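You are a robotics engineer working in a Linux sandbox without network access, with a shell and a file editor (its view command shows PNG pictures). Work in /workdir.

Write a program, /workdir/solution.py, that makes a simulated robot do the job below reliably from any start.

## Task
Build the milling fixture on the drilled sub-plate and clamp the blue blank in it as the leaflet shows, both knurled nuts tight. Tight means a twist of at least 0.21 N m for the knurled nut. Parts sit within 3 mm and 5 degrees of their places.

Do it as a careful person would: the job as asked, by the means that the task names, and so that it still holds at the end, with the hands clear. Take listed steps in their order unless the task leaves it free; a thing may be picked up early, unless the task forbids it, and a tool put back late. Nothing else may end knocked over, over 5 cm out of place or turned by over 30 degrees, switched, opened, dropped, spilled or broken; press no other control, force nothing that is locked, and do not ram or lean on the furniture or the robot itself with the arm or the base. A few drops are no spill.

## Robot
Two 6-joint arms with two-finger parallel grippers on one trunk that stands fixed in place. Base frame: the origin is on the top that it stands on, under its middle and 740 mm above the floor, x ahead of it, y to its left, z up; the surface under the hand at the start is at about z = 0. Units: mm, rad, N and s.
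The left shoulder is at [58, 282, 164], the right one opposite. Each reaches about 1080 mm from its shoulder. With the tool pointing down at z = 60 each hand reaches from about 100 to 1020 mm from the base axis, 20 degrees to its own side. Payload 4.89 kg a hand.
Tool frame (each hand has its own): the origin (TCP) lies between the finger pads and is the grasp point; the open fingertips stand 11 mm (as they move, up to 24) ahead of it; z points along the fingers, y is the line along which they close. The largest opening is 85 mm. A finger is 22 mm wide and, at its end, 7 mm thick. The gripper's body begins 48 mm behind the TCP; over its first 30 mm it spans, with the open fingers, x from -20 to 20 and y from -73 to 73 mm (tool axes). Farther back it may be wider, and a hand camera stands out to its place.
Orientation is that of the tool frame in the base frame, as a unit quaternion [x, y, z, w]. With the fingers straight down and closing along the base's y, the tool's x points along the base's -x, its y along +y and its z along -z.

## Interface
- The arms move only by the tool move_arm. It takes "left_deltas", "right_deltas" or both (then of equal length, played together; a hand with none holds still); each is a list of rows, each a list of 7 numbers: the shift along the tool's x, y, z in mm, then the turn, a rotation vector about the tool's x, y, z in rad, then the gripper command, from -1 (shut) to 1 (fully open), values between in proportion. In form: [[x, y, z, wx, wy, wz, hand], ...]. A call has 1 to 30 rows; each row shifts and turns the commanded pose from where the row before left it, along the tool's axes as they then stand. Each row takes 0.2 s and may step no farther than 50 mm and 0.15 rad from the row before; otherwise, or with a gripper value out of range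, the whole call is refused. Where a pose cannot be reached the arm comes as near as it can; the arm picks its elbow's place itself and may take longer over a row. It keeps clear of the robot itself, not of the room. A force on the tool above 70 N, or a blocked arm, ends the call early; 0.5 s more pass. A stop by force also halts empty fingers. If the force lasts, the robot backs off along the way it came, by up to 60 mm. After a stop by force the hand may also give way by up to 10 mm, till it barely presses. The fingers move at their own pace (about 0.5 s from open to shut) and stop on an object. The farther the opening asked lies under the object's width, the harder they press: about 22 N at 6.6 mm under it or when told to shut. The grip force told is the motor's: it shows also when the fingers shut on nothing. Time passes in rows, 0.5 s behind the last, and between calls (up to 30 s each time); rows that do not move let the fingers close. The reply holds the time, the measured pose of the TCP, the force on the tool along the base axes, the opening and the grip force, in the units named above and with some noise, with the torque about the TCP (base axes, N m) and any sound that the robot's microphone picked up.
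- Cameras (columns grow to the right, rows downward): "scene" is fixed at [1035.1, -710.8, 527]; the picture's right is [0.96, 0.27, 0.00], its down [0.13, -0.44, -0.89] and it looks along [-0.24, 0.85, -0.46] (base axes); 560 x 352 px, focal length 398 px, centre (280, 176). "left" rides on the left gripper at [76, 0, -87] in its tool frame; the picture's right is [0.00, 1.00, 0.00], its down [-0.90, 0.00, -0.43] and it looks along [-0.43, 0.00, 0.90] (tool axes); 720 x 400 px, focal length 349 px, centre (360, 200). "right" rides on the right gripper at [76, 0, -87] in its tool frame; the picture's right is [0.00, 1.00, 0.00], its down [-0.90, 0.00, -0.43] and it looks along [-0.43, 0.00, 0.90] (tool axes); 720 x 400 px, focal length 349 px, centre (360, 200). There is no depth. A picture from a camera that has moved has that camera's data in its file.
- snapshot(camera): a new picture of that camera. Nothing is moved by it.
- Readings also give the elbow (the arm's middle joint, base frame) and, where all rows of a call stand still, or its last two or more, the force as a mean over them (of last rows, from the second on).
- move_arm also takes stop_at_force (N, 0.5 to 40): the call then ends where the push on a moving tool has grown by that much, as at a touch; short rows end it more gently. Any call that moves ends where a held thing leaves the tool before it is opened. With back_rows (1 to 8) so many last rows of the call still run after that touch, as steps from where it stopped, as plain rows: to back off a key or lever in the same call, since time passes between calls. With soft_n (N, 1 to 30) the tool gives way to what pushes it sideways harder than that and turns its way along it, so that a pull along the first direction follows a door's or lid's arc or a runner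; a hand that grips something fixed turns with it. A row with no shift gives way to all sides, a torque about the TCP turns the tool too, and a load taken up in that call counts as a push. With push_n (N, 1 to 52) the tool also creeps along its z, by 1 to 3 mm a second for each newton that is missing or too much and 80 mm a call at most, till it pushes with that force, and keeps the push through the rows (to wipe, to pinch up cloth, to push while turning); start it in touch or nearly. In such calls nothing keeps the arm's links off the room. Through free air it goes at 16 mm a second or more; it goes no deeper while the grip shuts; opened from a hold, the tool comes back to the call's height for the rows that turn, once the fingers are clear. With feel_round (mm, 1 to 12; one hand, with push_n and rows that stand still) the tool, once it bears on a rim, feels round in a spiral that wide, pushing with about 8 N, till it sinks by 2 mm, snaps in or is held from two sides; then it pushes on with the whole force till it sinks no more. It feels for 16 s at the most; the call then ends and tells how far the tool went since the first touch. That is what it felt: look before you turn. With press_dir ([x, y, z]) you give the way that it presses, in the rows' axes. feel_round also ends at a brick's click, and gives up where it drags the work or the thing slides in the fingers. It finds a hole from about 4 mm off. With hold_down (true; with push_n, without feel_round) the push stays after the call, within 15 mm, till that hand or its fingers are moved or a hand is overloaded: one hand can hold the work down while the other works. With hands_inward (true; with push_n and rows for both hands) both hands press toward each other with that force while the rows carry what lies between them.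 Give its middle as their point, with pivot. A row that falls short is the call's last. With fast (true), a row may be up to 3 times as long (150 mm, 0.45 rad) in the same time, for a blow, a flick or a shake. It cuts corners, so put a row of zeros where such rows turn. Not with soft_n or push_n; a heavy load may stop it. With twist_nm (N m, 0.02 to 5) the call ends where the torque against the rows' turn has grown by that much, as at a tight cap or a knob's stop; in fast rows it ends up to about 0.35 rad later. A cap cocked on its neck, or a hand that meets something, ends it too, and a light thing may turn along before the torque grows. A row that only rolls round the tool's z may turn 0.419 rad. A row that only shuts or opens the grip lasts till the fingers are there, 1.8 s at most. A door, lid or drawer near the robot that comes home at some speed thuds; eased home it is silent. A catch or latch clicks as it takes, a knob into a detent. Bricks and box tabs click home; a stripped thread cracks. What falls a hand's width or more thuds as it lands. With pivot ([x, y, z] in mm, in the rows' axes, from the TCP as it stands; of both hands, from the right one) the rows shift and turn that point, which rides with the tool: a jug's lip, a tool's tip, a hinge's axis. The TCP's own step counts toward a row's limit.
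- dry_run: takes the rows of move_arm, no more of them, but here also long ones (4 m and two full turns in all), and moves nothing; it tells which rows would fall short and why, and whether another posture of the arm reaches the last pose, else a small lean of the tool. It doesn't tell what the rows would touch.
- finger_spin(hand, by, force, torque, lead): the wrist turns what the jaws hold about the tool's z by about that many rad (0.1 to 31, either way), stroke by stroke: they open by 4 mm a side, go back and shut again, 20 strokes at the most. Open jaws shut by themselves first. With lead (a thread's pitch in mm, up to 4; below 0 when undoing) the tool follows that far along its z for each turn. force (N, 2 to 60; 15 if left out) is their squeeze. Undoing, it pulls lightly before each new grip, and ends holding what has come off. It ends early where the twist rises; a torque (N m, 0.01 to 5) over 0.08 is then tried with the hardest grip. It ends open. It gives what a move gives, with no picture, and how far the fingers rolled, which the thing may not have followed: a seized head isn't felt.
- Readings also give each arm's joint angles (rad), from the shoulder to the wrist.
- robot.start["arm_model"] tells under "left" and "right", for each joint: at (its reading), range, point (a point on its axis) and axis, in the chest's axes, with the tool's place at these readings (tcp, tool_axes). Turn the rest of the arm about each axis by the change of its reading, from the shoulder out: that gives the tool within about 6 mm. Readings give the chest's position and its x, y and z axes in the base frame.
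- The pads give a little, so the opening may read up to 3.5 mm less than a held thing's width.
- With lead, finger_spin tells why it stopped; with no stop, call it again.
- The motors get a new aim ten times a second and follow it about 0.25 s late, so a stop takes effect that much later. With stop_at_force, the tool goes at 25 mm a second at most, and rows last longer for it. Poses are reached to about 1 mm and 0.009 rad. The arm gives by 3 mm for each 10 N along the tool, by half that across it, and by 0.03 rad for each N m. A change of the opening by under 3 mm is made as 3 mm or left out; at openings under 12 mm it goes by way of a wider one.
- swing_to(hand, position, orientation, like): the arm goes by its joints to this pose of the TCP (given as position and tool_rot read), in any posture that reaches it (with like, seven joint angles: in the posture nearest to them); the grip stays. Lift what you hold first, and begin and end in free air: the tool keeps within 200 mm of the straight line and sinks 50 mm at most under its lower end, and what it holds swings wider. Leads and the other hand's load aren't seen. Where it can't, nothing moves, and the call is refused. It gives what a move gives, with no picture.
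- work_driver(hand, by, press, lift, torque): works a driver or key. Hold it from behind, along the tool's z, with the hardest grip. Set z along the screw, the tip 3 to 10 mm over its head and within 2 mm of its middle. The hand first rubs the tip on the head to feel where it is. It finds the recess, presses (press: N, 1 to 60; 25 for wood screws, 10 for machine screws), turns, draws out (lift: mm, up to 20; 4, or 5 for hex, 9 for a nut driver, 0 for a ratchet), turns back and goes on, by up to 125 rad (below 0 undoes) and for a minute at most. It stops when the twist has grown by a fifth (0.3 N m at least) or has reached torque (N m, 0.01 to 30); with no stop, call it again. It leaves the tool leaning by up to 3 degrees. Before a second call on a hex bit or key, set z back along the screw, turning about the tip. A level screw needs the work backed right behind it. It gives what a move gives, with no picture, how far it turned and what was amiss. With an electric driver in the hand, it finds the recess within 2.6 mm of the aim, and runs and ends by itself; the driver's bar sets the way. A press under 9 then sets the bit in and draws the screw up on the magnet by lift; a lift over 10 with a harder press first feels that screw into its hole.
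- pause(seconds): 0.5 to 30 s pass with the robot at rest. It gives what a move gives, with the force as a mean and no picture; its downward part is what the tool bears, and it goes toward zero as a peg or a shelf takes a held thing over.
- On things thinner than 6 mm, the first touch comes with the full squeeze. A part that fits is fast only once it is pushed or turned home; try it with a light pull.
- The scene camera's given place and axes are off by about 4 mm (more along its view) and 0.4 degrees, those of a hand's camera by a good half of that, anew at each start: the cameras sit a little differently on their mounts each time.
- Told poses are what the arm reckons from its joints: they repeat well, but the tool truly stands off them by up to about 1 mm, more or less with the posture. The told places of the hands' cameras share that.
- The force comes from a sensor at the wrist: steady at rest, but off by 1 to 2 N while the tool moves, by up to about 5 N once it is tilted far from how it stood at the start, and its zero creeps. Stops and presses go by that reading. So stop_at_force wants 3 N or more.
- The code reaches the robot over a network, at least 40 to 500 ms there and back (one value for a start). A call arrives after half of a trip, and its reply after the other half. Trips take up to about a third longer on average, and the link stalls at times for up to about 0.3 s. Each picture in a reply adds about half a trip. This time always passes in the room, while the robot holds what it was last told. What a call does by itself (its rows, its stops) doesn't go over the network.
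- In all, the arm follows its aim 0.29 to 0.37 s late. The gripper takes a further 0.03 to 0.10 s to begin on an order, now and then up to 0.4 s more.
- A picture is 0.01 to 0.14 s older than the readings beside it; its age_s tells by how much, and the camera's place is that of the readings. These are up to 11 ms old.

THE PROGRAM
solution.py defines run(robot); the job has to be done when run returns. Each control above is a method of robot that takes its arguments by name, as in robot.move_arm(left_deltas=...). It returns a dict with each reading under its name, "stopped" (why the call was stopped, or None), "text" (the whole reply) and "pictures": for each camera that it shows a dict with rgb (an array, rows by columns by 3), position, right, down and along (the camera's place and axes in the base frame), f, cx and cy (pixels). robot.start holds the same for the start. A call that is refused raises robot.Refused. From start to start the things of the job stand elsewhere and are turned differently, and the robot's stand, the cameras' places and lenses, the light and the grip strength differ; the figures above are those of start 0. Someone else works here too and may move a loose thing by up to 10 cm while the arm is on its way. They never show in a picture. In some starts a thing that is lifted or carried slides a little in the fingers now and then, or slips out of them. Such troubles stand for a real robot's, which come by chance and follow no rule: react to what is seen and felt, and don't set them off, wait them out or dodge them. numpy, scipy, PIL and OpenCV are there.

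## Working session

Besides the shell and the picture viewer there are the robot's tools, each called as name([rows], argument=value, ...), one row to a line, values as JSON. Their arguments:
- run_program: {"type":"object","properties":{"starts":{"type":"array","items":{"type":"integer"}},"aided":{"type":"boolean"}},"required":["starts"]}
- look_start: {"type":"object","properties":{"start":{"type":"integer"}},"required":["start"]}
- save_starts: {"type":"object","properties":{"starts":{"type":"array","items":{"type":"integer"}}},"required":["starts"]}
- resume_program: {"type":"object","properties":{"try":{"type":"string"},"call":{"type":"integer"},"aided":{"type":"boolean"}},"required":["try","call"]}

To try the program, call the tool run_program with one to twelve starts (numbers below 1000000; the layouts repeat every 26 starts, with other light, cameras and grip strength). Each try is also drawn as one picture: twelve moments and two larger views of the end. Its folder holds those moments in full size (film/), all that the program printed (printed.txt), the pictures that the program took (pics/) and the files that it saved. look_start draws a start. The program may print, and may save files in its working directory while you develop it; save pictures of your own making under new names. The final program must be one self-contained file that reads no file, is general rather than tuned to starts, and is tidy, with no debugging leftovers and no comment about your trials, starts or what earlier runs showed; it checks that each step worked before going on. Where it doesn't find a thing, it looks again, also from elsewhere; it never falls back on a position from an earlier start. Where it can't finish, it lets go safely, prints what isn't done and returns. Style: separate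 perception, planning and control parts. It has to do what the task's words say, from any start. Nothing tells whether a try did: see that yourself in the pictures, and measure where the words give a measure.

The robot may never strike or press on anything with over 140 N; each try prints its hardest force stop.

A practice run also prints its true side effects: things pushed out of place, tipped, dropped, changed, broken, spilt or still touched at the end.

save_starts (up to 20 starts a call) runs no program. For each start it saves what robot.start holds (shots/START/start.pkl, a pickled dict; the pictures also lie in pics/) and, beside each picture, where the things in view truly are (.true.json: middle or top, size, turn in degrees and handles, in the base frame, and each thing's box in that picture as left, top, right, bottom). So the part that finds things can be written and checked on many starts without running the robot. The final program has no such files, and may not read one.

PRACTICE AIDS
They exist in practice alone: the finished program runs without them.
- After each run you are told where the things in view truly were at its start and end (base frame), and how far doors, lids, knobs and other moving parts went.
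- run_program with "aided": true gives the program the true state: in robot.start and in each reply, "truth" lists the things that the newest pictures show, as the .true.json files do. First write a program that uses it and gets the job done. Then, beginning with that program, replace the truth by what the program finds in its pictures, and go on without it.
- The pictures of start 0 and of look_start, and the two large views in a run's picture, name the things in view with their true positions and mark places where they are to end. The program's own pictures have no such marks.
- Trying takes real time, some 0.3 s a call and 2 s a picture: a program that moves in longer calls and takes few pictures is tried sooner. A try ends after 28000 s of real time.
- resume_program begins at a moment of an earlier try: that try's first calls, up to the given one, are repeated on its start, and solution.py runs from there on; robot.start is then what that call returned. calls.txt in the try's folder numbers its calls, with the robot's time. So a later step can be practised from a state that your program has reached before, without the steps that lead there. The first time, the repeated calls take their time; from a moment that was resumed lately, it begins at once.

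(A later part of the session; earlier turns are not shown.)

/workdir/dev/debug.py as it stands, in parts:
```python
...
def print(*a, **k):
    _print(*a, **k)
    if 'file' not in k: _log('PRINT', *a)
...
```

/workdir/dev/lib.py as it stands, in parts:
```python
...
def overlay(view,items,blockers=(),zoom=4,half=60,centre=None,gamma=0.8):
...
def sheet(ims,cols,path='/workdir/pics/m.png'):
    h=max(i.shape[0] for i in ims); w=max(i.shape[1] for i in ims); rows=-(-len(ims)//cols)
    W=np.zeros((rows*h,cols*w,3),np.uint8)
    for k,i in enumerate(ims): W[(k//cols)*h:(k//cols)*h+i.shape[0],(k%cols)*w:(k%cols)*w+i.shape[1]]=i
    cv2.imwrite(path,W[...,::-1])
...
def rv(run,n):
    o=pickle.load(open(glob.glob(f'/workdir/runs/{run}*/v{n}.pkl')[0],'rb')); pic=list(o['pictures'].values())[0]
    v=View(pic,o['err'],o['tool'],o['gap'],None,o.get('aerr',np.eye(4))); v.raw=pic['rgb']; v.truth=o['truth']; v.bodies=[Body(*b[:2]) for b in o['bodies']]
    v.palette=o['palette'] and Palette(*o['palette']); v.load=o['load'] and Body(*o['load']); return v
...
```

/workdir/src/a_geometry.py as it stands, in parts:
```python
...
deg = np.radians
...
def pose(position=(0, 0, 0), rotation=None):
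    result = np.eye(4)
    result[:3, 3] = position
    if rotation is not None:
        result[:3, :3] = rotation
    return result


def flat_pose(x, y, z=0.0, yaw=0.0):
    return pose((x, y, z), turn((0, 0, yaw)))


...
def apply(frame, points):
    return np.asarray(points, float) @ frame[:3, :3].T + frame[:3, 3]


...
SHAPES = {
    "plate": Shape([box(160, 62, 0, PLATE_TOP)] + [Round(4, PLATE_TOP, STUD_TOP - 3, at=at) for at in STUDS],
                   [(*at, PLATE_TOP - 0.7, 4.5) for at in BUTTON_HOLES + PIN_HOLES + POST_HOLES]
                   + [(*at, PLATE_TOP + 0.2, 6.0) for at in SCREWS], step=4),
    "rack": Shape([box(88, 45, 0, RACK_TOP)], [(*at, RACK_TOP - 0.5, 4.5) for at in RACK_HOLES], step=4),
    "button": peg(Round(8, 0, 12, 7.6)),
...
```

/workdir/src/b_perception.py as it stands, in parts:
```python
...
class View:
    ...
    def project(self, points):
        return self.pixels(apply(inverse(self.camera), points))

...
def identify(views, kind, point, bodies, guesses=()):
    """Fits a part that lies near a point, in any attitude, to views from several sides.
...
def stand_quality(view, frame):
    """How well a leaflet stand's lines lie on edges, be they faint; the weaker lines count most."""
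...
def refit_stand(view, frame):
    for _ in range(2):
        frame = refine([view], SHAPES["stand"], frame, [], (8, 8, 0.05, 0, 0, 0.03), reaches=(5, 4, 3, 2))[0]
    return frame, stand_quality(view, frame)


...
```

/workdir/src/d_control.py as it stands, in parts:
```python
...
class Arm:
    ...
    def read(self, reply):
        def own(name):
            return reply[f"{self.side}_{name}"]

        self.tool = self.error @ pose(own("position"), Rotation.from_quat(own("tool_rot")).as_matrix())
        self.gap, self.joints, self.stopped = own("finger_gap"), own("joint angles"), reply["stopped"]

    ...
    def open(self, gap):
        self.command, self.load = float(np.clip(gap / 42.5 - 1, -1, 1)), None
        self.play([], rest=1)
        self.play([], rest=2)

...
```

run_program(starts=[104,105,106,107,108,109,110,111,112,113,114,116], aided=true)

```text
start 104: the program ran to its end; ended at 219 s after 119 calls; force stops 0; side effects: sample leaflet was pushed out of place; picture: runs/025_start104/film.png
truly, at the start (base frame, mm): heel post middle [815.0, -256.0, 34.0], turned -180.0 degrees; heel post middle [815.0, -212.0, 34.0], turned -180.0 degrees; locating pin middle [815.0, -168.0, 26.0], turned -180.0 degrees; locating pin middle [815.0, -124.0, 26.0], turned -180.0 degrees; rest button middle [865.0, -256.0, 18.0], turned -180.0 degrees; rest button middle [865.0, -212.0, 18.0], turned -180.0 degrees; rest button middle [865.0, -168.0, 18.0], turned -180.0 degrees; milling blank middle [993.0, 107.0, 12.0], turned 75.0 degrees; strap clamp middle [723.0, 313.0, 6.0], turned 121.0 degrees; thick washer middle [933.0, 344.0, 4.0], turned 153.0 degrees; strap clamp middle [828.0, 408.0, 6.0], turned 97.0 degrees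; thick washer middle [930.0, 389.0, 4.0], turned 177.0 degrees; knurled nut middle [1000.0, 360.0, 9.0], turned -153.0 degrees; knurled nut middle [953.0, 289.0, 9.0], turned 158.0 degrees; leaflet middle [547.0, 125.0, 133.0], turned 83.0 degrees
truly, at the end (base frame, mm): heel post middle [815.0, -256.0, 34.0], turned -180.0 degrees; heel post middle [815.0, -212.0, 34.0], turned -180.0 degrees; locating pin middle [815.0, -168.0, 26.0], turned -180.0 degrees; locating pin middle [815.0, -124.0, 26.0], turned -180.0 degrees; rest button middle [865.0, -256.0, 18.0], turned -180.0 degrees; rest button middle [865.0, -212.0, 18.0], turned -180.0 degrees; rest button middle [865.0, -168.0, 18.0], turned -180.0 degrees; milling blank middle [993.0, 107.0, 12.0], turned 75.0 degrees; strap clamp middle [723.0, 313.0, 6.0], turned 121.0 degrees; thick washer middle [933.0, 344.0, 4.0], turned 153.0 degrees; strap clamp middle [828.0, 408.0, 6.0], turned 97.0 degrees; thick washer middle [782.0, 367.0, 11.0], turned 91.0 degrees; knurled nut middle [1000.0, 360.0, 9.0], turned -153.0 degrees; knurled nut middle [953.0, 289.0, 9.0], turned 158.0 degrees; calculator middle [500.0, 580.0, 10.0], turned 76.0 degrees; leaflet middle [550.0, -87.0, 133.0], turned 84.0 degrees
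r = f(*a, **k)
             ~^^^^^^^^^
  File "solution.py", line 1978, in plan
    return next(filter(None, self.moves(part, goal)), None)
  File "solution.py", line 1963, in moves
    yield plan_move(usual, kind, part.pose, goal, stops, True, self.shunned)
          ~~~~~~~~~^^^^^^^^^^^^^^^^^^^^^^^^^^^^^^^^^^^^^^^^^^^^^^^^^^^^^^^^^
  File "solution.py", line 1210, in plan_move
    places = [costs(goal, wanted & grips_at_goal(kind))] + [costs(stop, wanted) for stop in stops]
                          ~~~~~~~^~~~~~~~~~~~~~~~~~~~~
TypeError: unsupported operand type(s) for &: 'list' and 'bool'

start 105: the program ran to its end; ended at 1831 s after 828 calls; force stops 0; side effects: none; picture: runs/025_start105/film.png
truly, at the start (base frame, mm): heel post middle [815.0, -256.0, 34.0], turned -180.0 degrees; heel post middle [815.0, -212.0, 34.0], turned -180.0 degrees; locating pin middle [815.0, -168.0, 26.0], turned -180.0 degrees; locating pin middle [815.0, -124.0, 26.0], turned -180.0 degrees; rest button middle [865.0, -256.0, 18.0], turned -180.0 degrees; rest button middle [865.0, -212.0, 18.0], turned -180.0 degrees; rest button middle [865.0, -168.0, 18.0], turned -180.0 degrees; milling blank middle [973.0, 156.0, 12.0], turned 102.0 degrees; strap clamp middle [706.0, 395.0, 6.0], turned 58.0 degrees; thick washer middle [934.0, 335.0, 4.0], turned 163.0 degrees; strap clamp middle [723.0, 273.0, 6.0], turned 85.0 degrees; thick washer middle [981.0, 397.0, 4.0], turned 173.0 degrees; knurled nut middle [825.0, 389.0, 9.0], turned 167.0 degrees; knurled nut middle [829.0, 442.0, 9.0], turned -173.0 degrees; leaflet middle [565.0, 113.0, 133.0], turned 91.0 degrees; calculator middle [500.0, 580.0, 10.0], turned 76.0 degrees
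truly, at the end (base frame, mm): heel post middle [835.0, -18.0, 40.0], turned -120.0 degrees; heel post middle [835.0, 238.0, 40.0], turned 167.0 degrees; rest button middle [819.0, 52.0, 24.0], turned 60.0 degrees; milling blank middle [835.0, 110.0, 48.0], turned 91.0 degrees; strap clamp middle [835.0, 207.0, 66.0], turned 90.0 degrees; thick washer middle [835.0, 18.0, 76.0], turned 148.0 degrees; strap clamp middle [836.0, 13.0, 66.0], turned -91.0 degrees; thick washer middle [854.0, 225.0, 28.0], turned 9.0 degrees; knurled nut middle [825.0, 389.0, 9.0], turned 167.0 degrees; knurled nut middle [829.0, 442.0, 9.0], turned -173.0 degrees
truly, parts that move: brown mailer tuck flap turns from 90 (shut) to 0 (open) degrees: -0 at the start, -0 to -0 on the way, -0 at the end
Trying again: CHAOS drop.
Trying again: CHAOS drop.
Trying again: CHAOS drop.
Trying again: CHAOS drop.
Trying again: no hand can take the washer as it seems to lie.
Trying again: no hand can take the washer as it seems to lie.
Trying again: no hand can take the washer as it seems to lie.
Setback: a washer could not be put in its place.
Not done: still to be fitted are washer, nut, nut.

start 106: the program ran to its end; ended at 1721 s after 694 calls; force stops 0; side effects: none; picture: runs/025_start106/film.png
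truly, at the start (base frame, mm): heel post middle [815.0, -256.0, 34.0], turned -180.0 degrees; heel post middle [815.0, -212.0, 34.0], turned -180.0 degrees; locating pin middle [815.0, -168.0, 26.0], turned -180.0 degrees; locating pin middle [815.0, -124.0, 26.0], turned -180.0 degrees; rest button middle [865.0, -256.0, 18.0], turned -180.0 degrees; rest button middle [865.0, -212.0, 18.0], turned -180.0 degrees; rest button middle [865.0, -168.0, 18.0], turned -180.0 degrees; milling blank middle [1019.0, 117.0, 12.0], turned 89.0 degrees; strap clamp middle [611.0, 284.0, 6.0], turned 53.0 degrees; thick washer middle [981.0, 224.0, 4.0], turned 170.0 degrees; strap clamp middle [816.0, 387.0, 6.0], turned 95.0 degrees; thick washer middle [964.0, 386.0, 4.0], turned 155.0 degrees; knurled nut middle [942.0, 329.0, 9.0], turned -172.0 degrees; knurled nut middle [983.0, 442.0, 9.0], turned -144.0 degrees; leaflet middle [550.0, -20.0, 133.0], turned 78.0 degrees; calculator middle [500.0, 580.0, 10.0], turned 76.0 degrees
truly, at the end (base frame, mm): heel post middle [835.0, -18.0, 40.0], turned -120.0 degrees; heel post middle [835.0, 238.0, 40.0], turned 165.0 degrees; rest button middle [819.0, 52.0, 24.0], turned 60.0 degrees; milling blank middle [836.0, 111.0, 48.0], turned 90.0 degrees; strap clamp middle [835.0, 14.0, 66.0], turned -90.0 degrees; thick washer middle [836.0, 18.0, 76.0], turned 171.0 degrees; strap clamp middle [835.0, 207.0, 66.0], turned 90.0 degrees; thick washer middle [835.0, 201.0, 76.0], turned 133.0 degrees; knurled nut middle [835.0, 18.0, 89.0], turned 128.0 degrees; knurled nut middle [835.0, 202.0, 89.0], turned 178.0 degrees
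truly, parts that move: brown mailer tuck flap turns from 90 (shut) to 0 (open) degrees: -0 at the start, -0 to -0 on the way, -0 at the end
Trying again: CHAOS drop.
Trying again: CHAOS drop.
Trying again: CHAOS drop.
Trying again: CHAOS drop.
Done: the fixture is built and both nuts are tight.

start 107: the program ran to its end; ended at 103 s after 50 calls; force stops 0; side effects: none; picture: runs/025_start107/film.png
truly, at the start (base frame, mm): heel post middle [815.0, -256.0, 34.0], turned -180.0 degrees; heel post middle [815.0, -212.0, 34.0], turned -180.0 degrees; locating pin middle [815.0, -168.0, 26.0], turned -180.0 degrees; locating pin middle [815.0, -124.0, 26.0], turned -180.0 degrees; rest button middle [865.0, -256.0, 18.0], turned -180.0 degrees; rest button middle [865.0, -212.0, 18.0], turned -180.0 degrees; rest button middle [865.0, -168.0, 18.0], turned -180.0 degrees; milling blank middle [1003.0, 89.0, 12.0], turned 79.0 degrees; strap clamp middle [734.0, 387.0, 6.0], turned 105.0 degrees; thick washer middle [867.0, 330.0, 4.0], turned -165.0 degrees; strap clamp middle [797.0, 420.0, 6.0], turned 97.0 degrees; thick washer middle [937.0, 317.0, 4.0], turned 176.0 degrees; knurled nut middle [959.0, 250.0, 9.0], turned -144.0 degrees; knurled nut middle [971.0, 429.0, 9.0], turned -178.0 degrees; calculator middle [500.0, 580.0, 10.0], turned 76.0 degrees; leaflet middle [574.0, 6.0, 133.0], turned 72.0 degrees
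truly, at the end (base frame, mm): heel post middle [815.0, -256.0, 34.0], turned -180.0 degrees; heel post middle [815.0, -212.0, 34.0], turned -180.0 degrees; locating pin middle [815.0, -168.0, 26.0], turned -180.0 degrees; locating pin middle [815.0, -124.0, 26.0], turned -180.0 degrees; rest button middle [865.0, -256.0, 18.0], turned -180.0 degrees; rest button middle [865.0, -212.0, 18.0], turned -180.0 degrees; rest button middle [865.0, -168.0, 18.0], turned -180.0 degrees; milling blank middle [1003.0, 89.0, 12.0], turned 79.0 degrees; strap clamp middle [734.0, 387.0, 6.0], turned 105.0 degrees; thick washer middle [867.0, 330.0, 4.0], turned -165.0 degrees; strap clamp middle [797.0, 420.0, 6.0], turned 97.0 degrees; thick washer middle [937.0, 317.0, 4.0], turned 176.0 degrees; knurled nut middle [959.0, 250.0, 9.0], turned -144.0 degrees; knurled nut middle [971.0, 429.0, 9.0], turned -178.0 degrees; leaflet middle [574.0, 6.0, 133.0], turned 72.0 degrees
r = f(*a, **k)
             ~^^^^^^^^^
  File "solution.py", line 1978, in plan
    return next(filter(None, self.moves(part, goal)), None)
  File "solution.py", line 1963, in moves
    yield plan_move(usual, kind, part.pose, goal, stops, True, self.shunned)
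          ~~~~~~~~~^^^^^^^^^^^^^^^^^^^^^^^^^^^^^^^^^^^^^^^^^^^^^^^^^^^^^^^^^
  File "solution.py", line 1210, in plan_move
    places = [costs(goal, wanted & grips_at_goal(kind))] + [costs(stop, wanted) for stop in stops]
                          ~~~~~~~^~~~~~~~~~~~~~~~~~~~~
TypeError: unsupported operand type(s) for &: 'list' and 'bool'

start 108: the program ran to its end; ended at 1674 s after 709 calls; force stops 0; side effects: none; picture: runs/025_start108/film.png
truly, at the start (base frame, mm): heel post middle [815.0, -256.0, 34.0], turned -180.0 degrees; heel post middle [815.0, -212.0, 34.0], turned -180.0 degrees; locating pin middle [815.0, -168.0, 26.0], turned -180.0 degrees; locating pin middle [815.0, -124.0, 26.0], turned -180.0 degrees; rest button middle [865.0, -256.0, 18.0], turned -180.0 degrees; rest button middle [865.0, -212.0, 18.0], turned -180.0 degrees; rest button middle [865.0, -168.0, 18.0], turned -180.0 degrees; milling blank middle [951.0, 30.0, 12.0], turned 93.0 degrees; strap clamp middle [743.0, 327.0, 6.0], turned 68.0 degrees; thick washer middle [969.0, 312.0, 4.0], turned 158.0 degrees; strap clamp middle [824.0, 360.0, 6.0], turned 114.0 degrees; thick washer middle [913.0, 304.0, 4.0], turned -159.0 degrees; knurled nut middle [931.0, 366.0, 9.0], turned 170.0 degrees; knurled nut middle [1032.0, 332.0, 9.0], turned -174.0 degrees; leaflet middle [551.0, 34.0, 133.0], turned 107.0 degrees; leaflet middle [214.0, 110.0, 133.0], turned -90.0 degrees
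truly, at the end (base frame, mm): heel post middle [835.0, -18.0, 40.0], turned -120.0 degrees; heel post middle [835.0, 238.0, 40.0], turned 166.0 degrees; rest button middle [819.0, 52.0, 24.0], turned -179.0 degrees; milling blank middle [835.0, 109.0, 48.0], turned 90.0 degrees; strap clamp middle [835.0, 14.0, 66.0], turned -90.0 degrees; thick washer middle [835.0, 202.0, 76.0], turned 158.0 degrees; strap clamp middle [835.0, 207.0, 66.0], turned 89.0 degrees; thick washer middle [835.0, 19.0, 76.0], turned -175.0 degrees; knurled nut middle [835.0, 18.0, 89.0], turned 110.0 degrees; knurled nut middle [835.0, 202.0, 89.0], turned 36.0 degrees
truly, parts that move: brown mailer tuck flap turns from 90 (shut) to 0 (open) degrees: -0 at the start, -0 to -0 on the way, -0 at the end
Trying again: the right arm was stopped on its way: stopped in row 6 (right hand): the held thing left the tool; the commanded pose is now the measured one.
Trying again: CHAOS drop.
Trying again: CHAOS drop.
Trying again: CHAOS drop.
Trying again: CHAOS drop.
Done: the fixture is built and both nuts are tight.

start 109: the program ran to its end; ended at 1848 s after 723 calls; force stops 0; side effects: none; picture: runs/025_start109/film.png
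truly, at the start (base frame, mm): heel post middle [815.0, -256.0, 34.0], turned -180.0 degrees; heel post middle [815.0, -212.0, 34.0], turned -180.0 degrees; locating pin middle [815.0, -168.0, 26.0], turned -180.0 degrees; locating pin middle [815.0, -124.0, 26.0], turned -180.0 degrees; rest button middle [865.0, -256.0, 18.0], turned -180.0 degrees; rest button middle [865.0, -212.0, 18.0], turned -180.0 degrees; rest button middle [865.0, -168.0, 18.0], turned -180.0 degrees; milling blank middle [963.0, 129.0, 12.0], turned 106.0 degrees; strap clamp middle [758.0, 391.0, 6.0], turned 104.0 degrees; thick washer middle [952.0, 254.0, 4.0], turned -175.0 degrees; strap clamp middle [829.0, 362.0, 6.0], turned 90.0 degrees; thick washer middle [876.0, 332.0, 4.0], turned 144.0 degrees; knurled nut middle [948.0, 334.0, 9.0], turned 145.0 degrees; knurled nut middle [1035.0, 398.0, 9.0], turned 178.0 degrees; leaflet middle [576.0, 22.0, 133.0], turned 77.0 degrees; leaflet middle [214.0, 110.0, 133.0], turned -90.0 degrees
truly, at the end (base frame, mm): heel post middle [835.0, -18.0, 40.0], turned -57.0 degrees; rest button middle [819.0, 52.0, 24.0], turned 61.0 degrees; rest button middle [851.0, 52.0, 24.0], turned 121.0 degrees; milling blank middle [836.0, 110.0, 48.0], turned 91.0 degrees; strap clamp middle [835.0, 206.0, 66.0], turned 90.0 degrees; thick washer middle [836.0, 18.0, 76.0], turned 171.0 degrees; strap clamp middle [834.0, 13.0, 66.0], turned -89.0 degrees; thick washer middle [835.0, 201.0, 76.0], turned 49.0 degrees; knurled nut middle [835.0, 18.0, 89.0], turned 82.0 degrees; knurled nut middle [835.0, 202.0, 89.0], turned -29.0 degrees
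truly, parts that move: brown mailer tuck flap turns from 90 (shut) to 0 (open) degrees: -0 at the start, -0 to -0 on the way, -0 at the end
Trying again: CHAOS drop.
Trying again: CHAOS drop.
Trying again: CHAOS drop.
Trying again: the left arm was stopped on its way: stopped in row 5 (left hand): the held thing left the tool; the commanded pose is now the measured one.
Trying again: CHAOS drop.
Done: the fixture is built and both nuts are tight.

start 110: the program ran to its end; ended at 1904 s after 672 calls; force stops 0; side effects: none; picture: runs/025_start110/film.png
truly, at the start (base frame, mm): heel post middle [815.0, -256.0, 34.0], turned -180.0 degrees; heel post middle [815.0, -212.0, 34.0], turned -180.0 degrees; locating pin middle [815.0, -168.0, 26.0], turned -180.0 degrees; locating pin middle [815.0, -124.0, 26.0], turned -180.0 degrees; rest button middle [865.0, -256.0, 18.0], turned -180.0 degrees; rest button middle [865.0, -212.0, 18.0], turned -180.0 degrees; rest button middle [865.0, -168.0, 18.0], turned -180.0 degrees; milling blank middle [985.0, 13.0, 12.0], turned 128.0 degrees; strap clamp middle [744.0, 370.0, 6.0], turned 98.0 degrees; thick washer middle [800.0, 318.0, 4.0], turned 161.0 degrees; strap clamp middle [801.0, 395.0, 6.0], turned 100.0 degrees; thick washer middle [893.0, 402.0, 4.0], turned -142.0 degrees; knurled nut middle [939.0, 331.0, 9.0], turned 166.0 degrees; knurled nut middle [957.0, 438.0, 9.0], turned -175.0 degrees; leaflet middle [515.0, 18.0, 133.0], turned 82.0 degrees; calculator middle [500.0, 580.0, 10.0], turned 76.0 degrees
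truly, at the end (base frame, mm): heel post middle [835.0, -18.0, 40.0], turned -120.0 degrees; heel post middle [835.0, 238.0, 40.0], turned 167.0 degrees; rest button middle [819.0, 52.0, 24.0], turned 44.0 degrees; milling blank middle [835.0, 109.0, 48.0], turned 90.0 degrees; strap clamp middle [835.0, 13.0, 66.0], turned -90.0 degrees; thick washer middle [835.0, 18.0, 76.0], turned 147.0 degrees; strap clamp middle [835.0, 207.0, 66.0], turned 90.0 degrees; knurled nut middle [835.0, 18.0, 89.0], turned 125.0 degrees; knurled nut middle [835.0, 202.0, 89.0], turned 125.0 degrees
truly, parts that move: brown mailer tuck flap turns from 90 (shut) to 0 (open) degrees: -0 at the start, -0 to -0 on the way, -0 at the end
Trying again: CHAOS drop.
Trying again: CHAOS drop.
Trying again: CHAOS drop.
Trying again: CHAOS drop.
Done: the fixture is built and both nuts are tight.

start 111: the program ran to its end; ended at 968 s after 287 calls; force stops 0; side effects: sample leaflet was pushed out of place; picture: runs/025_start111/film.png
truly, at the start (base frame, mm): heel post middle [815.0, -256.0, 34.0], turned -180.0 degrees; heel post middle [815.0, -212.0, 34.0], turned -180.0 degrees; locating pin middle [815.0, -168.0, 26.0], turned -180.0 degrees; locating pin middle [815.0, -124.0, 26.0], turned -180.0 degrees; rest button middle [865.0, -256.0, 18.0], turned -180.0 degrees; rest button middle [865.0, -212.0, 18.0], turned -180.0 degrees; rest button middle [865.0, -168.0, 18.0], turned -180.0 degrees; milling blank middle [960.0, 73.0, 12.0], turned 97.0 degrees; strap clamp middle [627.0, 344.0, 6.0], turned 99.0 degrees; thick washer middle [953.0, 317.0, 4.0], turned -172.0 degrees; strap clamp middle [741.0, 301.0, 6.0], turned 82.0 degrees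; thick washer middle [980.0, 391.0, 4.0], turned -142.0 degrees; knurled nut middle [965.0, 257.0, 9.0], turned 179.0 degrees; knurled nut middle [818.0, 453.0, 9.0], turned 163.0 degrees; leaflet middle [620.0, -17.0, 133.0], turned 88.0 degrees; leaflet middle [214.0, 110.0, 133.0], turned -90.0 degrees
truly, at the end (base frame, mm): heel post middle [815.0, -256.0, 34.0], turned -180.0 degrees; heel post middle [815.0, -212.0, 34.0], turned -180.0 degrees; locating pin middle [786.0, -104.0, 8.0], turned 133.0 degrees; locating pin middle [835.0, 134.0, 32.0], turned -179.0 degrees; rest button middle [819.0, 52.0, 24.0], turned 171.0 degrees; rest button middle [851.0, 52.0, 24.0], turned -163.0 degrees; rest button middle [835.0, 168.0, 24.0], turned -114.0 degrees; milling blank middle [960.0, 73.0, 12.0], turned 97.0 degrees; strap clamp middle [627.0, 344.0, 6.0], turned 99.0 degrees; thick washer middle [953.0, 317.0, 4.0], turned -172.0 degrees; strap clamp middle [741.0, 301.0, 6.0], turned 82.0 degrees; thick washer middle [980.0, 391.0, 4.0], turned -142.0 degrees; knurled nut middle [965.0, 257.0, 9.0], turned 179.0 degrees; knurled nut middle [818.0, 453.0, 9.0], turned 163.0 degrees; leaflet middle [619.0, -92.0, 133.0], turned 88.0 degrees
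Trying again: a leaflet stand cannot be slid.
Trying again: CHAOS drop.
Trying again: a leaflet stand cannot be slid.
Trying again: a leaflet stand cannot be slid.
Trying again: a leaflet stand cannot be slid.
Trying again: a leaflet stand cannot be slid.
Trying again: a leaflet stand cannot be slid.
Trying again: a leaflet stand cannot be slid.
Trying again: a leaflet stand cannot be slid.
Trying again: a leaflet stand cannot be slid.
Trying again: a leaflet stand cannot be slid.
Trying again: a leaflet stand cannot be slid.
Trying again: a leaflet stand cannot be slid.
Trying again: a leaflet stand cannot be slid.
Trying again: a leaflet stand cannot be slid.
Trying again: a leaflet stand cannot be slid.
Trying again: a leaflet stand cannot be slid.
Setback: a pin could not be put in its place.
Setback: a leaflet stand cannot be slid.
Setback: a leaflet stand cannot be slid.
Setback: a leaflet stand cannot be slid.
Not done: the leaflet stands may not be back in their places.
Not done: still to be fitted are pin, post, post, blank, strap, strap, washer, washer, nut, nut.

start 112: the program ran to its end; ended at 2228 s after 1031 calls; force stops 0; side effects: none; picture: runs/025_start112/film.png
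truly, at the start (base frame, mm): heel post middle [815.0, -256.0, 34.0], turned -180.0 degrees; heel post middle [815.0, -212.0, 34.0], turned -180.0 degrees; locating pin middle [815.0, -168.0, 26.0], turned -180.0 degrees; locating pin middle [815.0, -124.0, 26.0], turned -180.0 degrees; rest button middle [865.0, -256.0, 18.0], turned -180.0 degrees; rest button middle [865.0, -212.0, 18.0], turned -180.0 degrees; rest button middle [865.0, -168.0, 18.0], turned -180.0 degrees; milling blank middle [1001.0, 38.0, 12.0], turned 80.0 degrees; strap clamp middle [740.0, 361.0, 6.0], turned 75.0 degrees; thick washer middle [886.0, 357.0, 4.0], turned -150.0 degrees; strap clamp middle [823.0, 364.0, 6.0], turned 78.0 degrees; thick washer middle [941.0, 423.0, 4.0], turned 165.0 degrees; knurled nut middle [942.0, 314.0, 9.0], turned -177.0 degrees; knurled nut middle [988.0, 400.0, 9.0], turned -177.0 degrees; leaflet middle [580.0, 209.0, 133.0], turned 84.0 degrees
truly, at the end (base frame, mm): heel post middle [835.0, -18.0, 40.0], turned -105.0 degrees; heel post middle [835.0, 238.0, 40.0], turned 164.0 degrees; rest button middle [819.0, 52.0, 24.0], turned -4.0 degrees; milling blank middle [835.0, 109.0, 48.0], turned 90.0 degrees; strap clamp middle [835.0, 207.0, 66.0], turned 90.0 degrees; thick washer middle [835.0, 18.0, 76.0], turned -164.0 degrees; strap clamp middle [835.0, 13.0, 66.0], turned -90.0 degrees; thick washer middle [835.0, 202.0, 76.0], turned 152.0 degrees; knurled nut middle [799.0, 327.0, 15.0], turned 103.0 degrees; knurled nut middle [835.0, 18.0, 89.0], turned 127.0 degrees; leaflet middle [579.0, 212.0, 133.0], turned 84.0 degrees
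truly, parts that move: brown mailer tuck flap turns from 90 (shut) to 0 (open) degrees: -0 at the start, -0 to -0 on the way, -0 at the end
Trying again: the right arm was stopped on its way: stopped in row 30 (right hand): the held thing left the tool; the commanded pose is now the measured one.
Trying again: the fingers missed the button.
Trying again: the post has slipped out of the fingers.
Trying again: CHAOS drop.
Trying again: CHAOS drop.
Trying again: CHAOS drop.
Trying again: the left arm was stopped on its way: stopped in row 5 (left hand): the held thing left the tool; the commanded pose is now the measured one.
Setback: a nut could not be put in its place.
Not done: still to be fitted are nut.

start 113: the program ran to its end; ended at 1811 s after 771 calls; force stops 0; side effects: none; picture: runs/025_start113/film.png
truly, at the start (base frame, mm): heel post middle [815.0, -256.0, 34.0], turned -180.0 degrees; heel post middle [815.0, -212.0, 34.0], turned -180.0 degrees; locating pin middle [815.0, -168.0, 26.0], turned -180.0 degrees; locating pin middle [815.0, -124.0, 26.0], turned -180.0 degrees; rest button middle [865.0, -256.0, 18.0], turned -180.0 degrees; rest button middle [865.0, -212.0, 18.0], turned -180.0 degrees; rest button middle [865.0, -168.0, 18.0], turned -180.0 degrees; milling blank middle [1011.0, 159.0, 12.0], turned 109.0 degrees; strap clamp middle [735.0, 345.0, 6.0], turned 102.0 degrees; thick washer middle [806.0, 307.0, 4.0], turned 164.0 degrees; strap clamp middle [824.0, 393.0, 6.0], turned 97.0 degrees; thick washer middle [910.0, 401.0, 4.0], turned -177.0 degrees; knurled nut middle [965.0, 327.0, 9.0], turned 166.0 degrees; knurled nut middle [900.0, 461.0, 9.0], turned 165.0 degrees; leaflet middle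 [543.0, 19.0, 133.0], turned 99.0 degrees; leaflet middle [214.0, 110.0, 133.0], turned -90.0 degrees
truly, at the end (base frame, mm): heel post middle [835.0, -18.0, 40.0], turned -119.0 degrees; heel post middle [835.0, 238.0, 40.0], turned 165.0 degrees; rest button middle [819.0, 52.0, 24.0], turned 180.0 degrees; rest button middle [851.0, 52.0, 24.0], turned 121.0 degrees; milling blank middle [835.0, 110.0, 48.0], turned 90.0 degrees; strap clamp middle [835.0, 13.0, 66.0], turned -91.0 degrees; thick washer middle [835.0, 18.0, 76.0], turned 160.0 degrees; strap clamp middle [834.0, 207.0, 66.0], turned 90.0 degrees; thick washer middle [836.0, 202.0, 76.0], turned -6.0 degrees; knurled nut middle [835.0, 18.0, 89.0], turned 60.0 degrees; knurled nut middle [835.0, 202.0, 89.0], turned 107.0 degrees
truly, parts that move: brown mailer tuck flap turns from 90 (shut) to 0 (open) degrees: -0 at the start, -0 to -0 on the way, -0 at the end
Trying again: CHAOS drop.
Trying again: CHAOS drop.
Trying again: the left arm was stopped on its way: stopped in row 6 (left hand): the held thing left the tool; the commanded pose is now the measured one.
Trying again: CHAOS drop.
Trying again: CHAOS drop.
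Done: the fixture is built and both nuts are tight.

start 114: the program ran to its end; ended at 623 s after 338 calls; force stops 0; side effects: none; picture: runs/025_start114/film.png
truly, at the start (base frame, mm): heel post middle [815.0, -256.0, 34.0], turned -180.0 degrees; heel post middle [815.0, -212.0, 34.0], turned -180.0 degrees; locating pin middle [815.0, -168.0, 26.0], turned -180.0 degrees; locating pin middle [815.0, -124.0, 26.0], turned -180.0 degrees; rest button middle [865.0, -256.0, 18.0], turned -180.0 degrees; rest button middle [865.0, -212.0, 18.0], turned -180.0 degrees; rest button middle [865.0, -168.0, 18.0], turned -180.0 degrees; milling blank middle [967.0, 17.0, 12.0], turned 92.0 degrees; strap clamp middle [753.0, 384.0, 6.0], turned 76.0 degrees; thick washer middle [927.0, 302.0, 4.0], turned 149.0 degrees; strap clamp middle [815.0, 335.0, 6.0], turned 90.0 degrees; thick washer middle [858.0, 356.0, 4.0], turned 157.0 degrees; knurled nut middle [979.0, 287.0, 9.0], turned -150.0 degrees; knurled nut middle [859.0, 464.0, 9.0], turned -178.0 degrees; leaflet middle [624.0, 82.0, 133.0], turned 85.0 degrees; calculator middle [500.0, 580.0, 10.0], turned 76.0 degrees
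truly, at the end (base frame, mm): heel post middle [815.0, -256.0, 34.0], turned -180.0 degrees; heel post middle [815.0, -212.0, 34.0], turned -180.0 degrees; locating pin middle [750.0, 3.0, 8.0], turned 80.0 degrees; locating pin middle [835.0, 134.0, 32.0], turned -21.0 degrees; rest button middle [819.0, 52.0, 24.0], turned -179.0 degrees; rest button middle [851.0, 52.0, 24.0], turned 121.0 degrees; rest button middle [835.0, 168.0, 24.0], turned 152.0 degrees; milling blank middle [967.0, 17.0, 12.0], turned 92.0 degrees; strap clamp middle [753.0, 384.0, 6.0], turned 76.0 degrees; thick washer middle [927.0, 302.0, 4.0], turned 149.0 degrees; strap clamp middle [815.0, 335.0, 6.0], turned 90.0 degrees; thick washer middle [858.0, 356.0, 4.0], turned 157.0 degrees; knurled nut middle [979.0, 287.0, 9.0], turned -150.0 degrees; knurled nut middle [859.0, 464.0, 9.0], turned -178.0 degrees
Trying again: the right arm was stopped on its way: stopped in row 3 (right hand): the held thing left the tool; the commanded pose is now the measured one.
Trying again: CHAOS drop.
Setback: a pin could not be put in its place.
Not done: still to be fitted are pin, post, post, blank, strap, strap, washer, washer, nut, nut.

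start 116: the program ran to its end; ended at 2113 s after 808 calls; force stops 0; side effects: none; picture: runs/025_start116/film.png
truly, at the start (base frame, mm): heel post middle [815.0, -256.0, 34.0], turned -180.0 degrees; heel post middle [815.0, -212.0, 34.0], turned -180.0 degrees; locating pin middle [815.0, -168.0, 26.0], turned -180.0 degrees; locating pin middle [815.0, -124.0, 26.0], turned -180.0 degrees; rest button middle [865.0, -256.0, 18.0], turned -180.0 degrees; rest button middle [865.0, -212.0, 18.0], turned -180.0 degrees; rest button middle [865.0, -168.0, 18.0], turned -180.0 degrees; milling blank middle [996.0, 49.0, 12.0], turned 111.0 degrees; strap clamp middle [702.0, 396.0, 6.0], turned 96.0 degrees; thick washer middle [945.0, 253.0, 4.0], turned 151.0 degrees; strap clamp middle [779.0, 412.0, 6.0], turned 64.0 degrees; thick washer middle [879.0, 374.0, 4.0], turned 169.0 degrees; knurled nut middle [1043.0, 327.0, 9.0], turned 177.0 degrees; knurled nut middle [960.0, 341.0, 9.0], turned 151.0 degrees; leaflet middle [551.0, 127.0, 133.0], turned 87.0 degrees; leaflet middle [214.0, 110.0, 133.0], turned -90.0 degrees
truly, at the end (base frame, mm): heel post middle [835.0, -18.0, 40.0], turned -120.0 degrees; heel post middle [835.0, 238.0, 40.0], turned -180.0 degrees; rest button middle [819.0, 52.0, 24.0], turned 61.0 degrees; milling blank middle [835.0, 109.0, 48.0], turned 90.0 degrees; strap clamp middle [835.0, 207.0, 66.0], turned 90.0 degrees; thick washer middle [834.0, 18.0, 76.0], turned 134.0 degrees; strap clamp middle [835.0, 14.0, 66.0], turned -90.0 degrees; thick washer middle [836.0, 202.0, 76.0], turned 169.0 degrees; knurled nut middle [816.0, 210.0, 33.0], turned 25.0 degrees; knurled nut middle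 [835.0, 18.0, 89.0], turned 96.0 degrees
truly, parts that move: brown mailer tuck flap turns from 90 (shut) to 0 (open) degrees: -0 at the start, -0 to -0 on the way, -0 at the end
Trying again: CHAOS drop.
Trying again: CHAOS drop.
Trying again: the strap is not where it was.
Trying again: CHAOS drop.
Trying again: CHAOS drop.
Trying again: no hand can take the nut as it seems to lie.
Trying again: no hand can take the nut as it seems to lie.
Trying again: no hand can take the nut as it seems to lie.
Trying again: no hand can take the nut as it seems to lie.
Trying again: no hand can take the nut as it seems to lie.
Trying again: no hand can take the nut as it seems to lie.
Trying again: no hand can take the nut as it seems to lie.
Trying again: no hand can take the nut as it seems to lie.
Trying again: no hand can take the nut as it seems to lie.
Trying again: no hand can take the nut as it seems to lie.
Trying again: no hand can take the nut as it seems to lie.
Trying again: no hand can take the nut as it seems to lie.
Trying again: no hand can take the nut as it seems to lie.
Trying again: no hand can take the nut as it seems to lie.
Setback: a nut could not be put in its place.
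Not done: still to be fitted are nut.
```

```bash
cd /workdir; sed -n '20,30p' /tmp/ps.txt; W=200 dev/lg 025_start111 | grep -E "plan =>|slide_once|PRINT|CHAOS|find_stand" | head -24; echo; W=230 dev/lg 025_start114 | grep -A400 "CHAOS drop pin" | grep -E "plan =>|PRINT|identify|locate" | head -40
```

```text
 01:30:43 up  7:40,  0 users,  load average: 0.99, 1.06, 1.20
%CPU CMD
 01:31:43 up  7:41,  0 users,  load average: 1.26, 1.10, 1.21
%CPU CMD
 01:32:43 up  7:42,  0 users,  load average: 1.69, 1.27, 1.26
[9 15] find_stand v2 (plate[838.3 106.3 0. ]y90.2) => stand[623.9 -24.6 -0. ]y-2.0 
[12 19] find_stand v3 (plate[838.3 106.3 0. ]y90.2 stand[623.9 -24.6 -0. ]y-2.0) => stand[214.7 121.2 -0. ]y-179.7 
[49 79] plan => M(carry right c13.3 w16 lean -22>-22 tip[-6. 0. 5.8] to [819.6 51.7 24. ]y-75.0) 1.9s
[72 123] plan => M(carry left c5.7 w16 lean 8>8 tip[-0.4 0. 3. ] to [835.6 167.7 24. ]y-135.0) 
[98 168] plan => M(carry right c14.2 w16 lean -22>-22 tip[-6. 0. 5.8] to [819.6 51.7 24. ]y-75.0) 1.3s
[121 214] plan => M(carry left c6.6 w16 lean -23>-23 tip[-6. 0. 5.8] to [851.6 51.7 24. ]y135.0) 
[143 253] plan => M(carry right c8.7 w16 lean -22>-22 tip[-4. 0. 9.3] to [819.6 51.7 24. ]y-75.0) 2.6s
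[168 307] plan => M(carry left c10.0 w10 lean -30>-30 tip[-7.5 0. 16. ] to [835.6 133.7 24. ]y60.0 slide2) 5.3s
[168 307] > slide_once stand[620.6 -20.9 -0. ]y-2.3 [620.6 -95. -0. ]y-2.3
[188 350] find_stand v31 (..) => stand[616.2 -120.7 -0. ]y178.2 
[188 350] > slide_once stand[616.2 -120.7 -0. ]y178.2 [620.6 -95. -0. ]y-2.3
[188 350] !! slide_once a leaflet stand cannot be slid
[188 350] PRINT Trying again: a leaflet stand cannot be slid.
[189 353] plan => M(carry left c8.8 w10 lean -37>-38 tip[-7. 0. 17.1] to [835.6 133.7 24. ]y75.0 slide1) 3.3s
[189 353] > slide_once stand[212.7 125.1 -0. ]y179.7 [212.7 -95. -0. ]y179.7
[234 441] plan => M(carry left c8.7 w16 lean -45>-45 tip[-5.3 0. 9.6] to [835.6 85.7 24. ]y135.0) 
[246 460] CHAOS drop pin 8 22
[249 467] !! put CHAOS drop
[249 467] PRINT Trying again: CHAOS drop.
[268 494] plan => M(carry right c19.1 w40 lean 0>-0 tip[-6.5 0. 8. ] to [762.4 -311.9 8. ]y108.0t90.0 slide1) 53.5s
[268 494] > slide_once stand[616.2 -120.7 -0. ]y178.2 [620.6 -20.9 -0. ]y-2.3
[268 494] !! slide_once a leaflet stand cannot be slid
[268 494] PRINT Trying again: a leaflet stand cannot be slid.
[269 527] plan => M(carry right c19.4 w40 lean 0>0 tip[-6.5 0. 8. ] to [771.9 -315. 8. ]y36.0t90.0 slide1) 52.0s

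[193 350] PRINT Trying again: CHAOS drop.
[210 374] identify => ([742.3 6.2 7.9]y171.0t90.0 0.40) (v36 v37 v38)pin mid[750.7 4.9 7.9]TRUTH [750.0, 3.0, 8.0] y80.0 t90 z[-2.0, 18.0] 4.7s
[210 374] identify => ([742.3 6.2 7.8]y171.1t90.0 0.40) (v37 v38 v36)pin mid[750.7 4.9 7.8]TRUTH [750.0, 3.0, 8.0] y80.0 t90 z[-2.0, 18.0] 5.1s
[210 374] identify => ([742.2 5.4 8. ]y173.9t90.0 0.40) (v38 v36 v37)pin mid[750.6 4.5 8. ]TRUTH [750.0, 3.0, 8.0] y80.0 t90 z[-2.0, 18.0] 4.7s
[222 406] identify => ([741. 4.7 7.9]y170.6t90.0 0.44) (v40 v41 v42)pin mid[749.4 3.3 7.9]TRUTH [750.0, 3.0, 8.0] y80.0 t90 z[-2.0, 18.0] 4.7s
[222 406] identify => ([741.2 4.4 7.9]y168.5t90.0 0.44) (v41 v42 v40)pin mid[749.5 2.7 7.9]TRUTH [750.0, 3.0, 8.0] y80.0 t90 z[-2.0, 18.0] 4.5s
[222 406] identify => ([741.2 4.4 7.9]y168.2t90.0 0.44) (v42 v40 v41)pin mid[749.5 2.6 7.9]TRUTH [750.0, 3.0, 8.0] y80.0 t90 z[-2.0, 18.0] 4.1s
[336 617] PRINT Setback: a pin could not be put in its place.
[338 623] PRINT Not done: still to be fitted are pin, post, post, blank, strap, strap, washer, washer, nut, nut.
```

```bash
cd /workdir && cat dev/t23.py; cat > /tmp/c.py <<'E'
exec(open('/workdir/dev/lib.py').read())
ims=[]
vs=[rv('025_start114',n) for n in (36,37,38)]
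f,q=identify(vs,'pin',np.array([750,4,8.]),vs[0].bodies); print(q)
for v in vs: ims.append(overlay(v,[('pin',f)],zoom=5,half=(44,36)))
for v in vs: ims.append(overlay(v,[],zoom=5,half=(44,36),centre=v.project(apply(f,SHAPES['pin'].middle))))
sheet(ims,3)
v=rv('025_start111',31); st=[b for b in v.bodies if b.kind=='stand'][0]; print(st.pose[:3,3],refit_stand(v,st.pose)[1],refit_stand(v,st.pose)[0][:3,3])
sheet([overlay(v,[('stand',refit_stand(v,st.pose)[0])],zoom=1,half=(360,200),centre=(360,200),gamma=1),overlay(v,[('stand',flat_pose(616.2,-120.7,0,deg(178.2)))],zoom=1,half=(360,200),centre=(360,200),gamma=1)],2,'/workdir/pics/m2.png')
print(stand_quality(v,flat_pose(616.2,-120.7,0,deg(178.2))))
E
python3 /tmp/c.py
```

```text
exec(open('/workdir/dev/lib.py').read())
import re
ims=[]
for run in sys.argv[1:]:
    l=[l for l in open(glob.glob(f'/workdir/runs/{run}*/log.txt')[0]) if 'identify' in l][-1]
    ns=re.search(r'\(v(\d+) v(\d+)',l).groups()
    for n in ns:
        v=rv(run,int(n)); ims.append(overlay(v,[('plate',v.bodies[0].pose)][:0] or [('rack',pose((0,0,-500)))],zoom=1.2,half=(150,125),centre=(360,151)))
sheet(ims,4)
0.39751607263667504
[620.92 -96.37   0.  ] 0.0 [618.87 -95.43   0.01]
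0.5509526133537292
```

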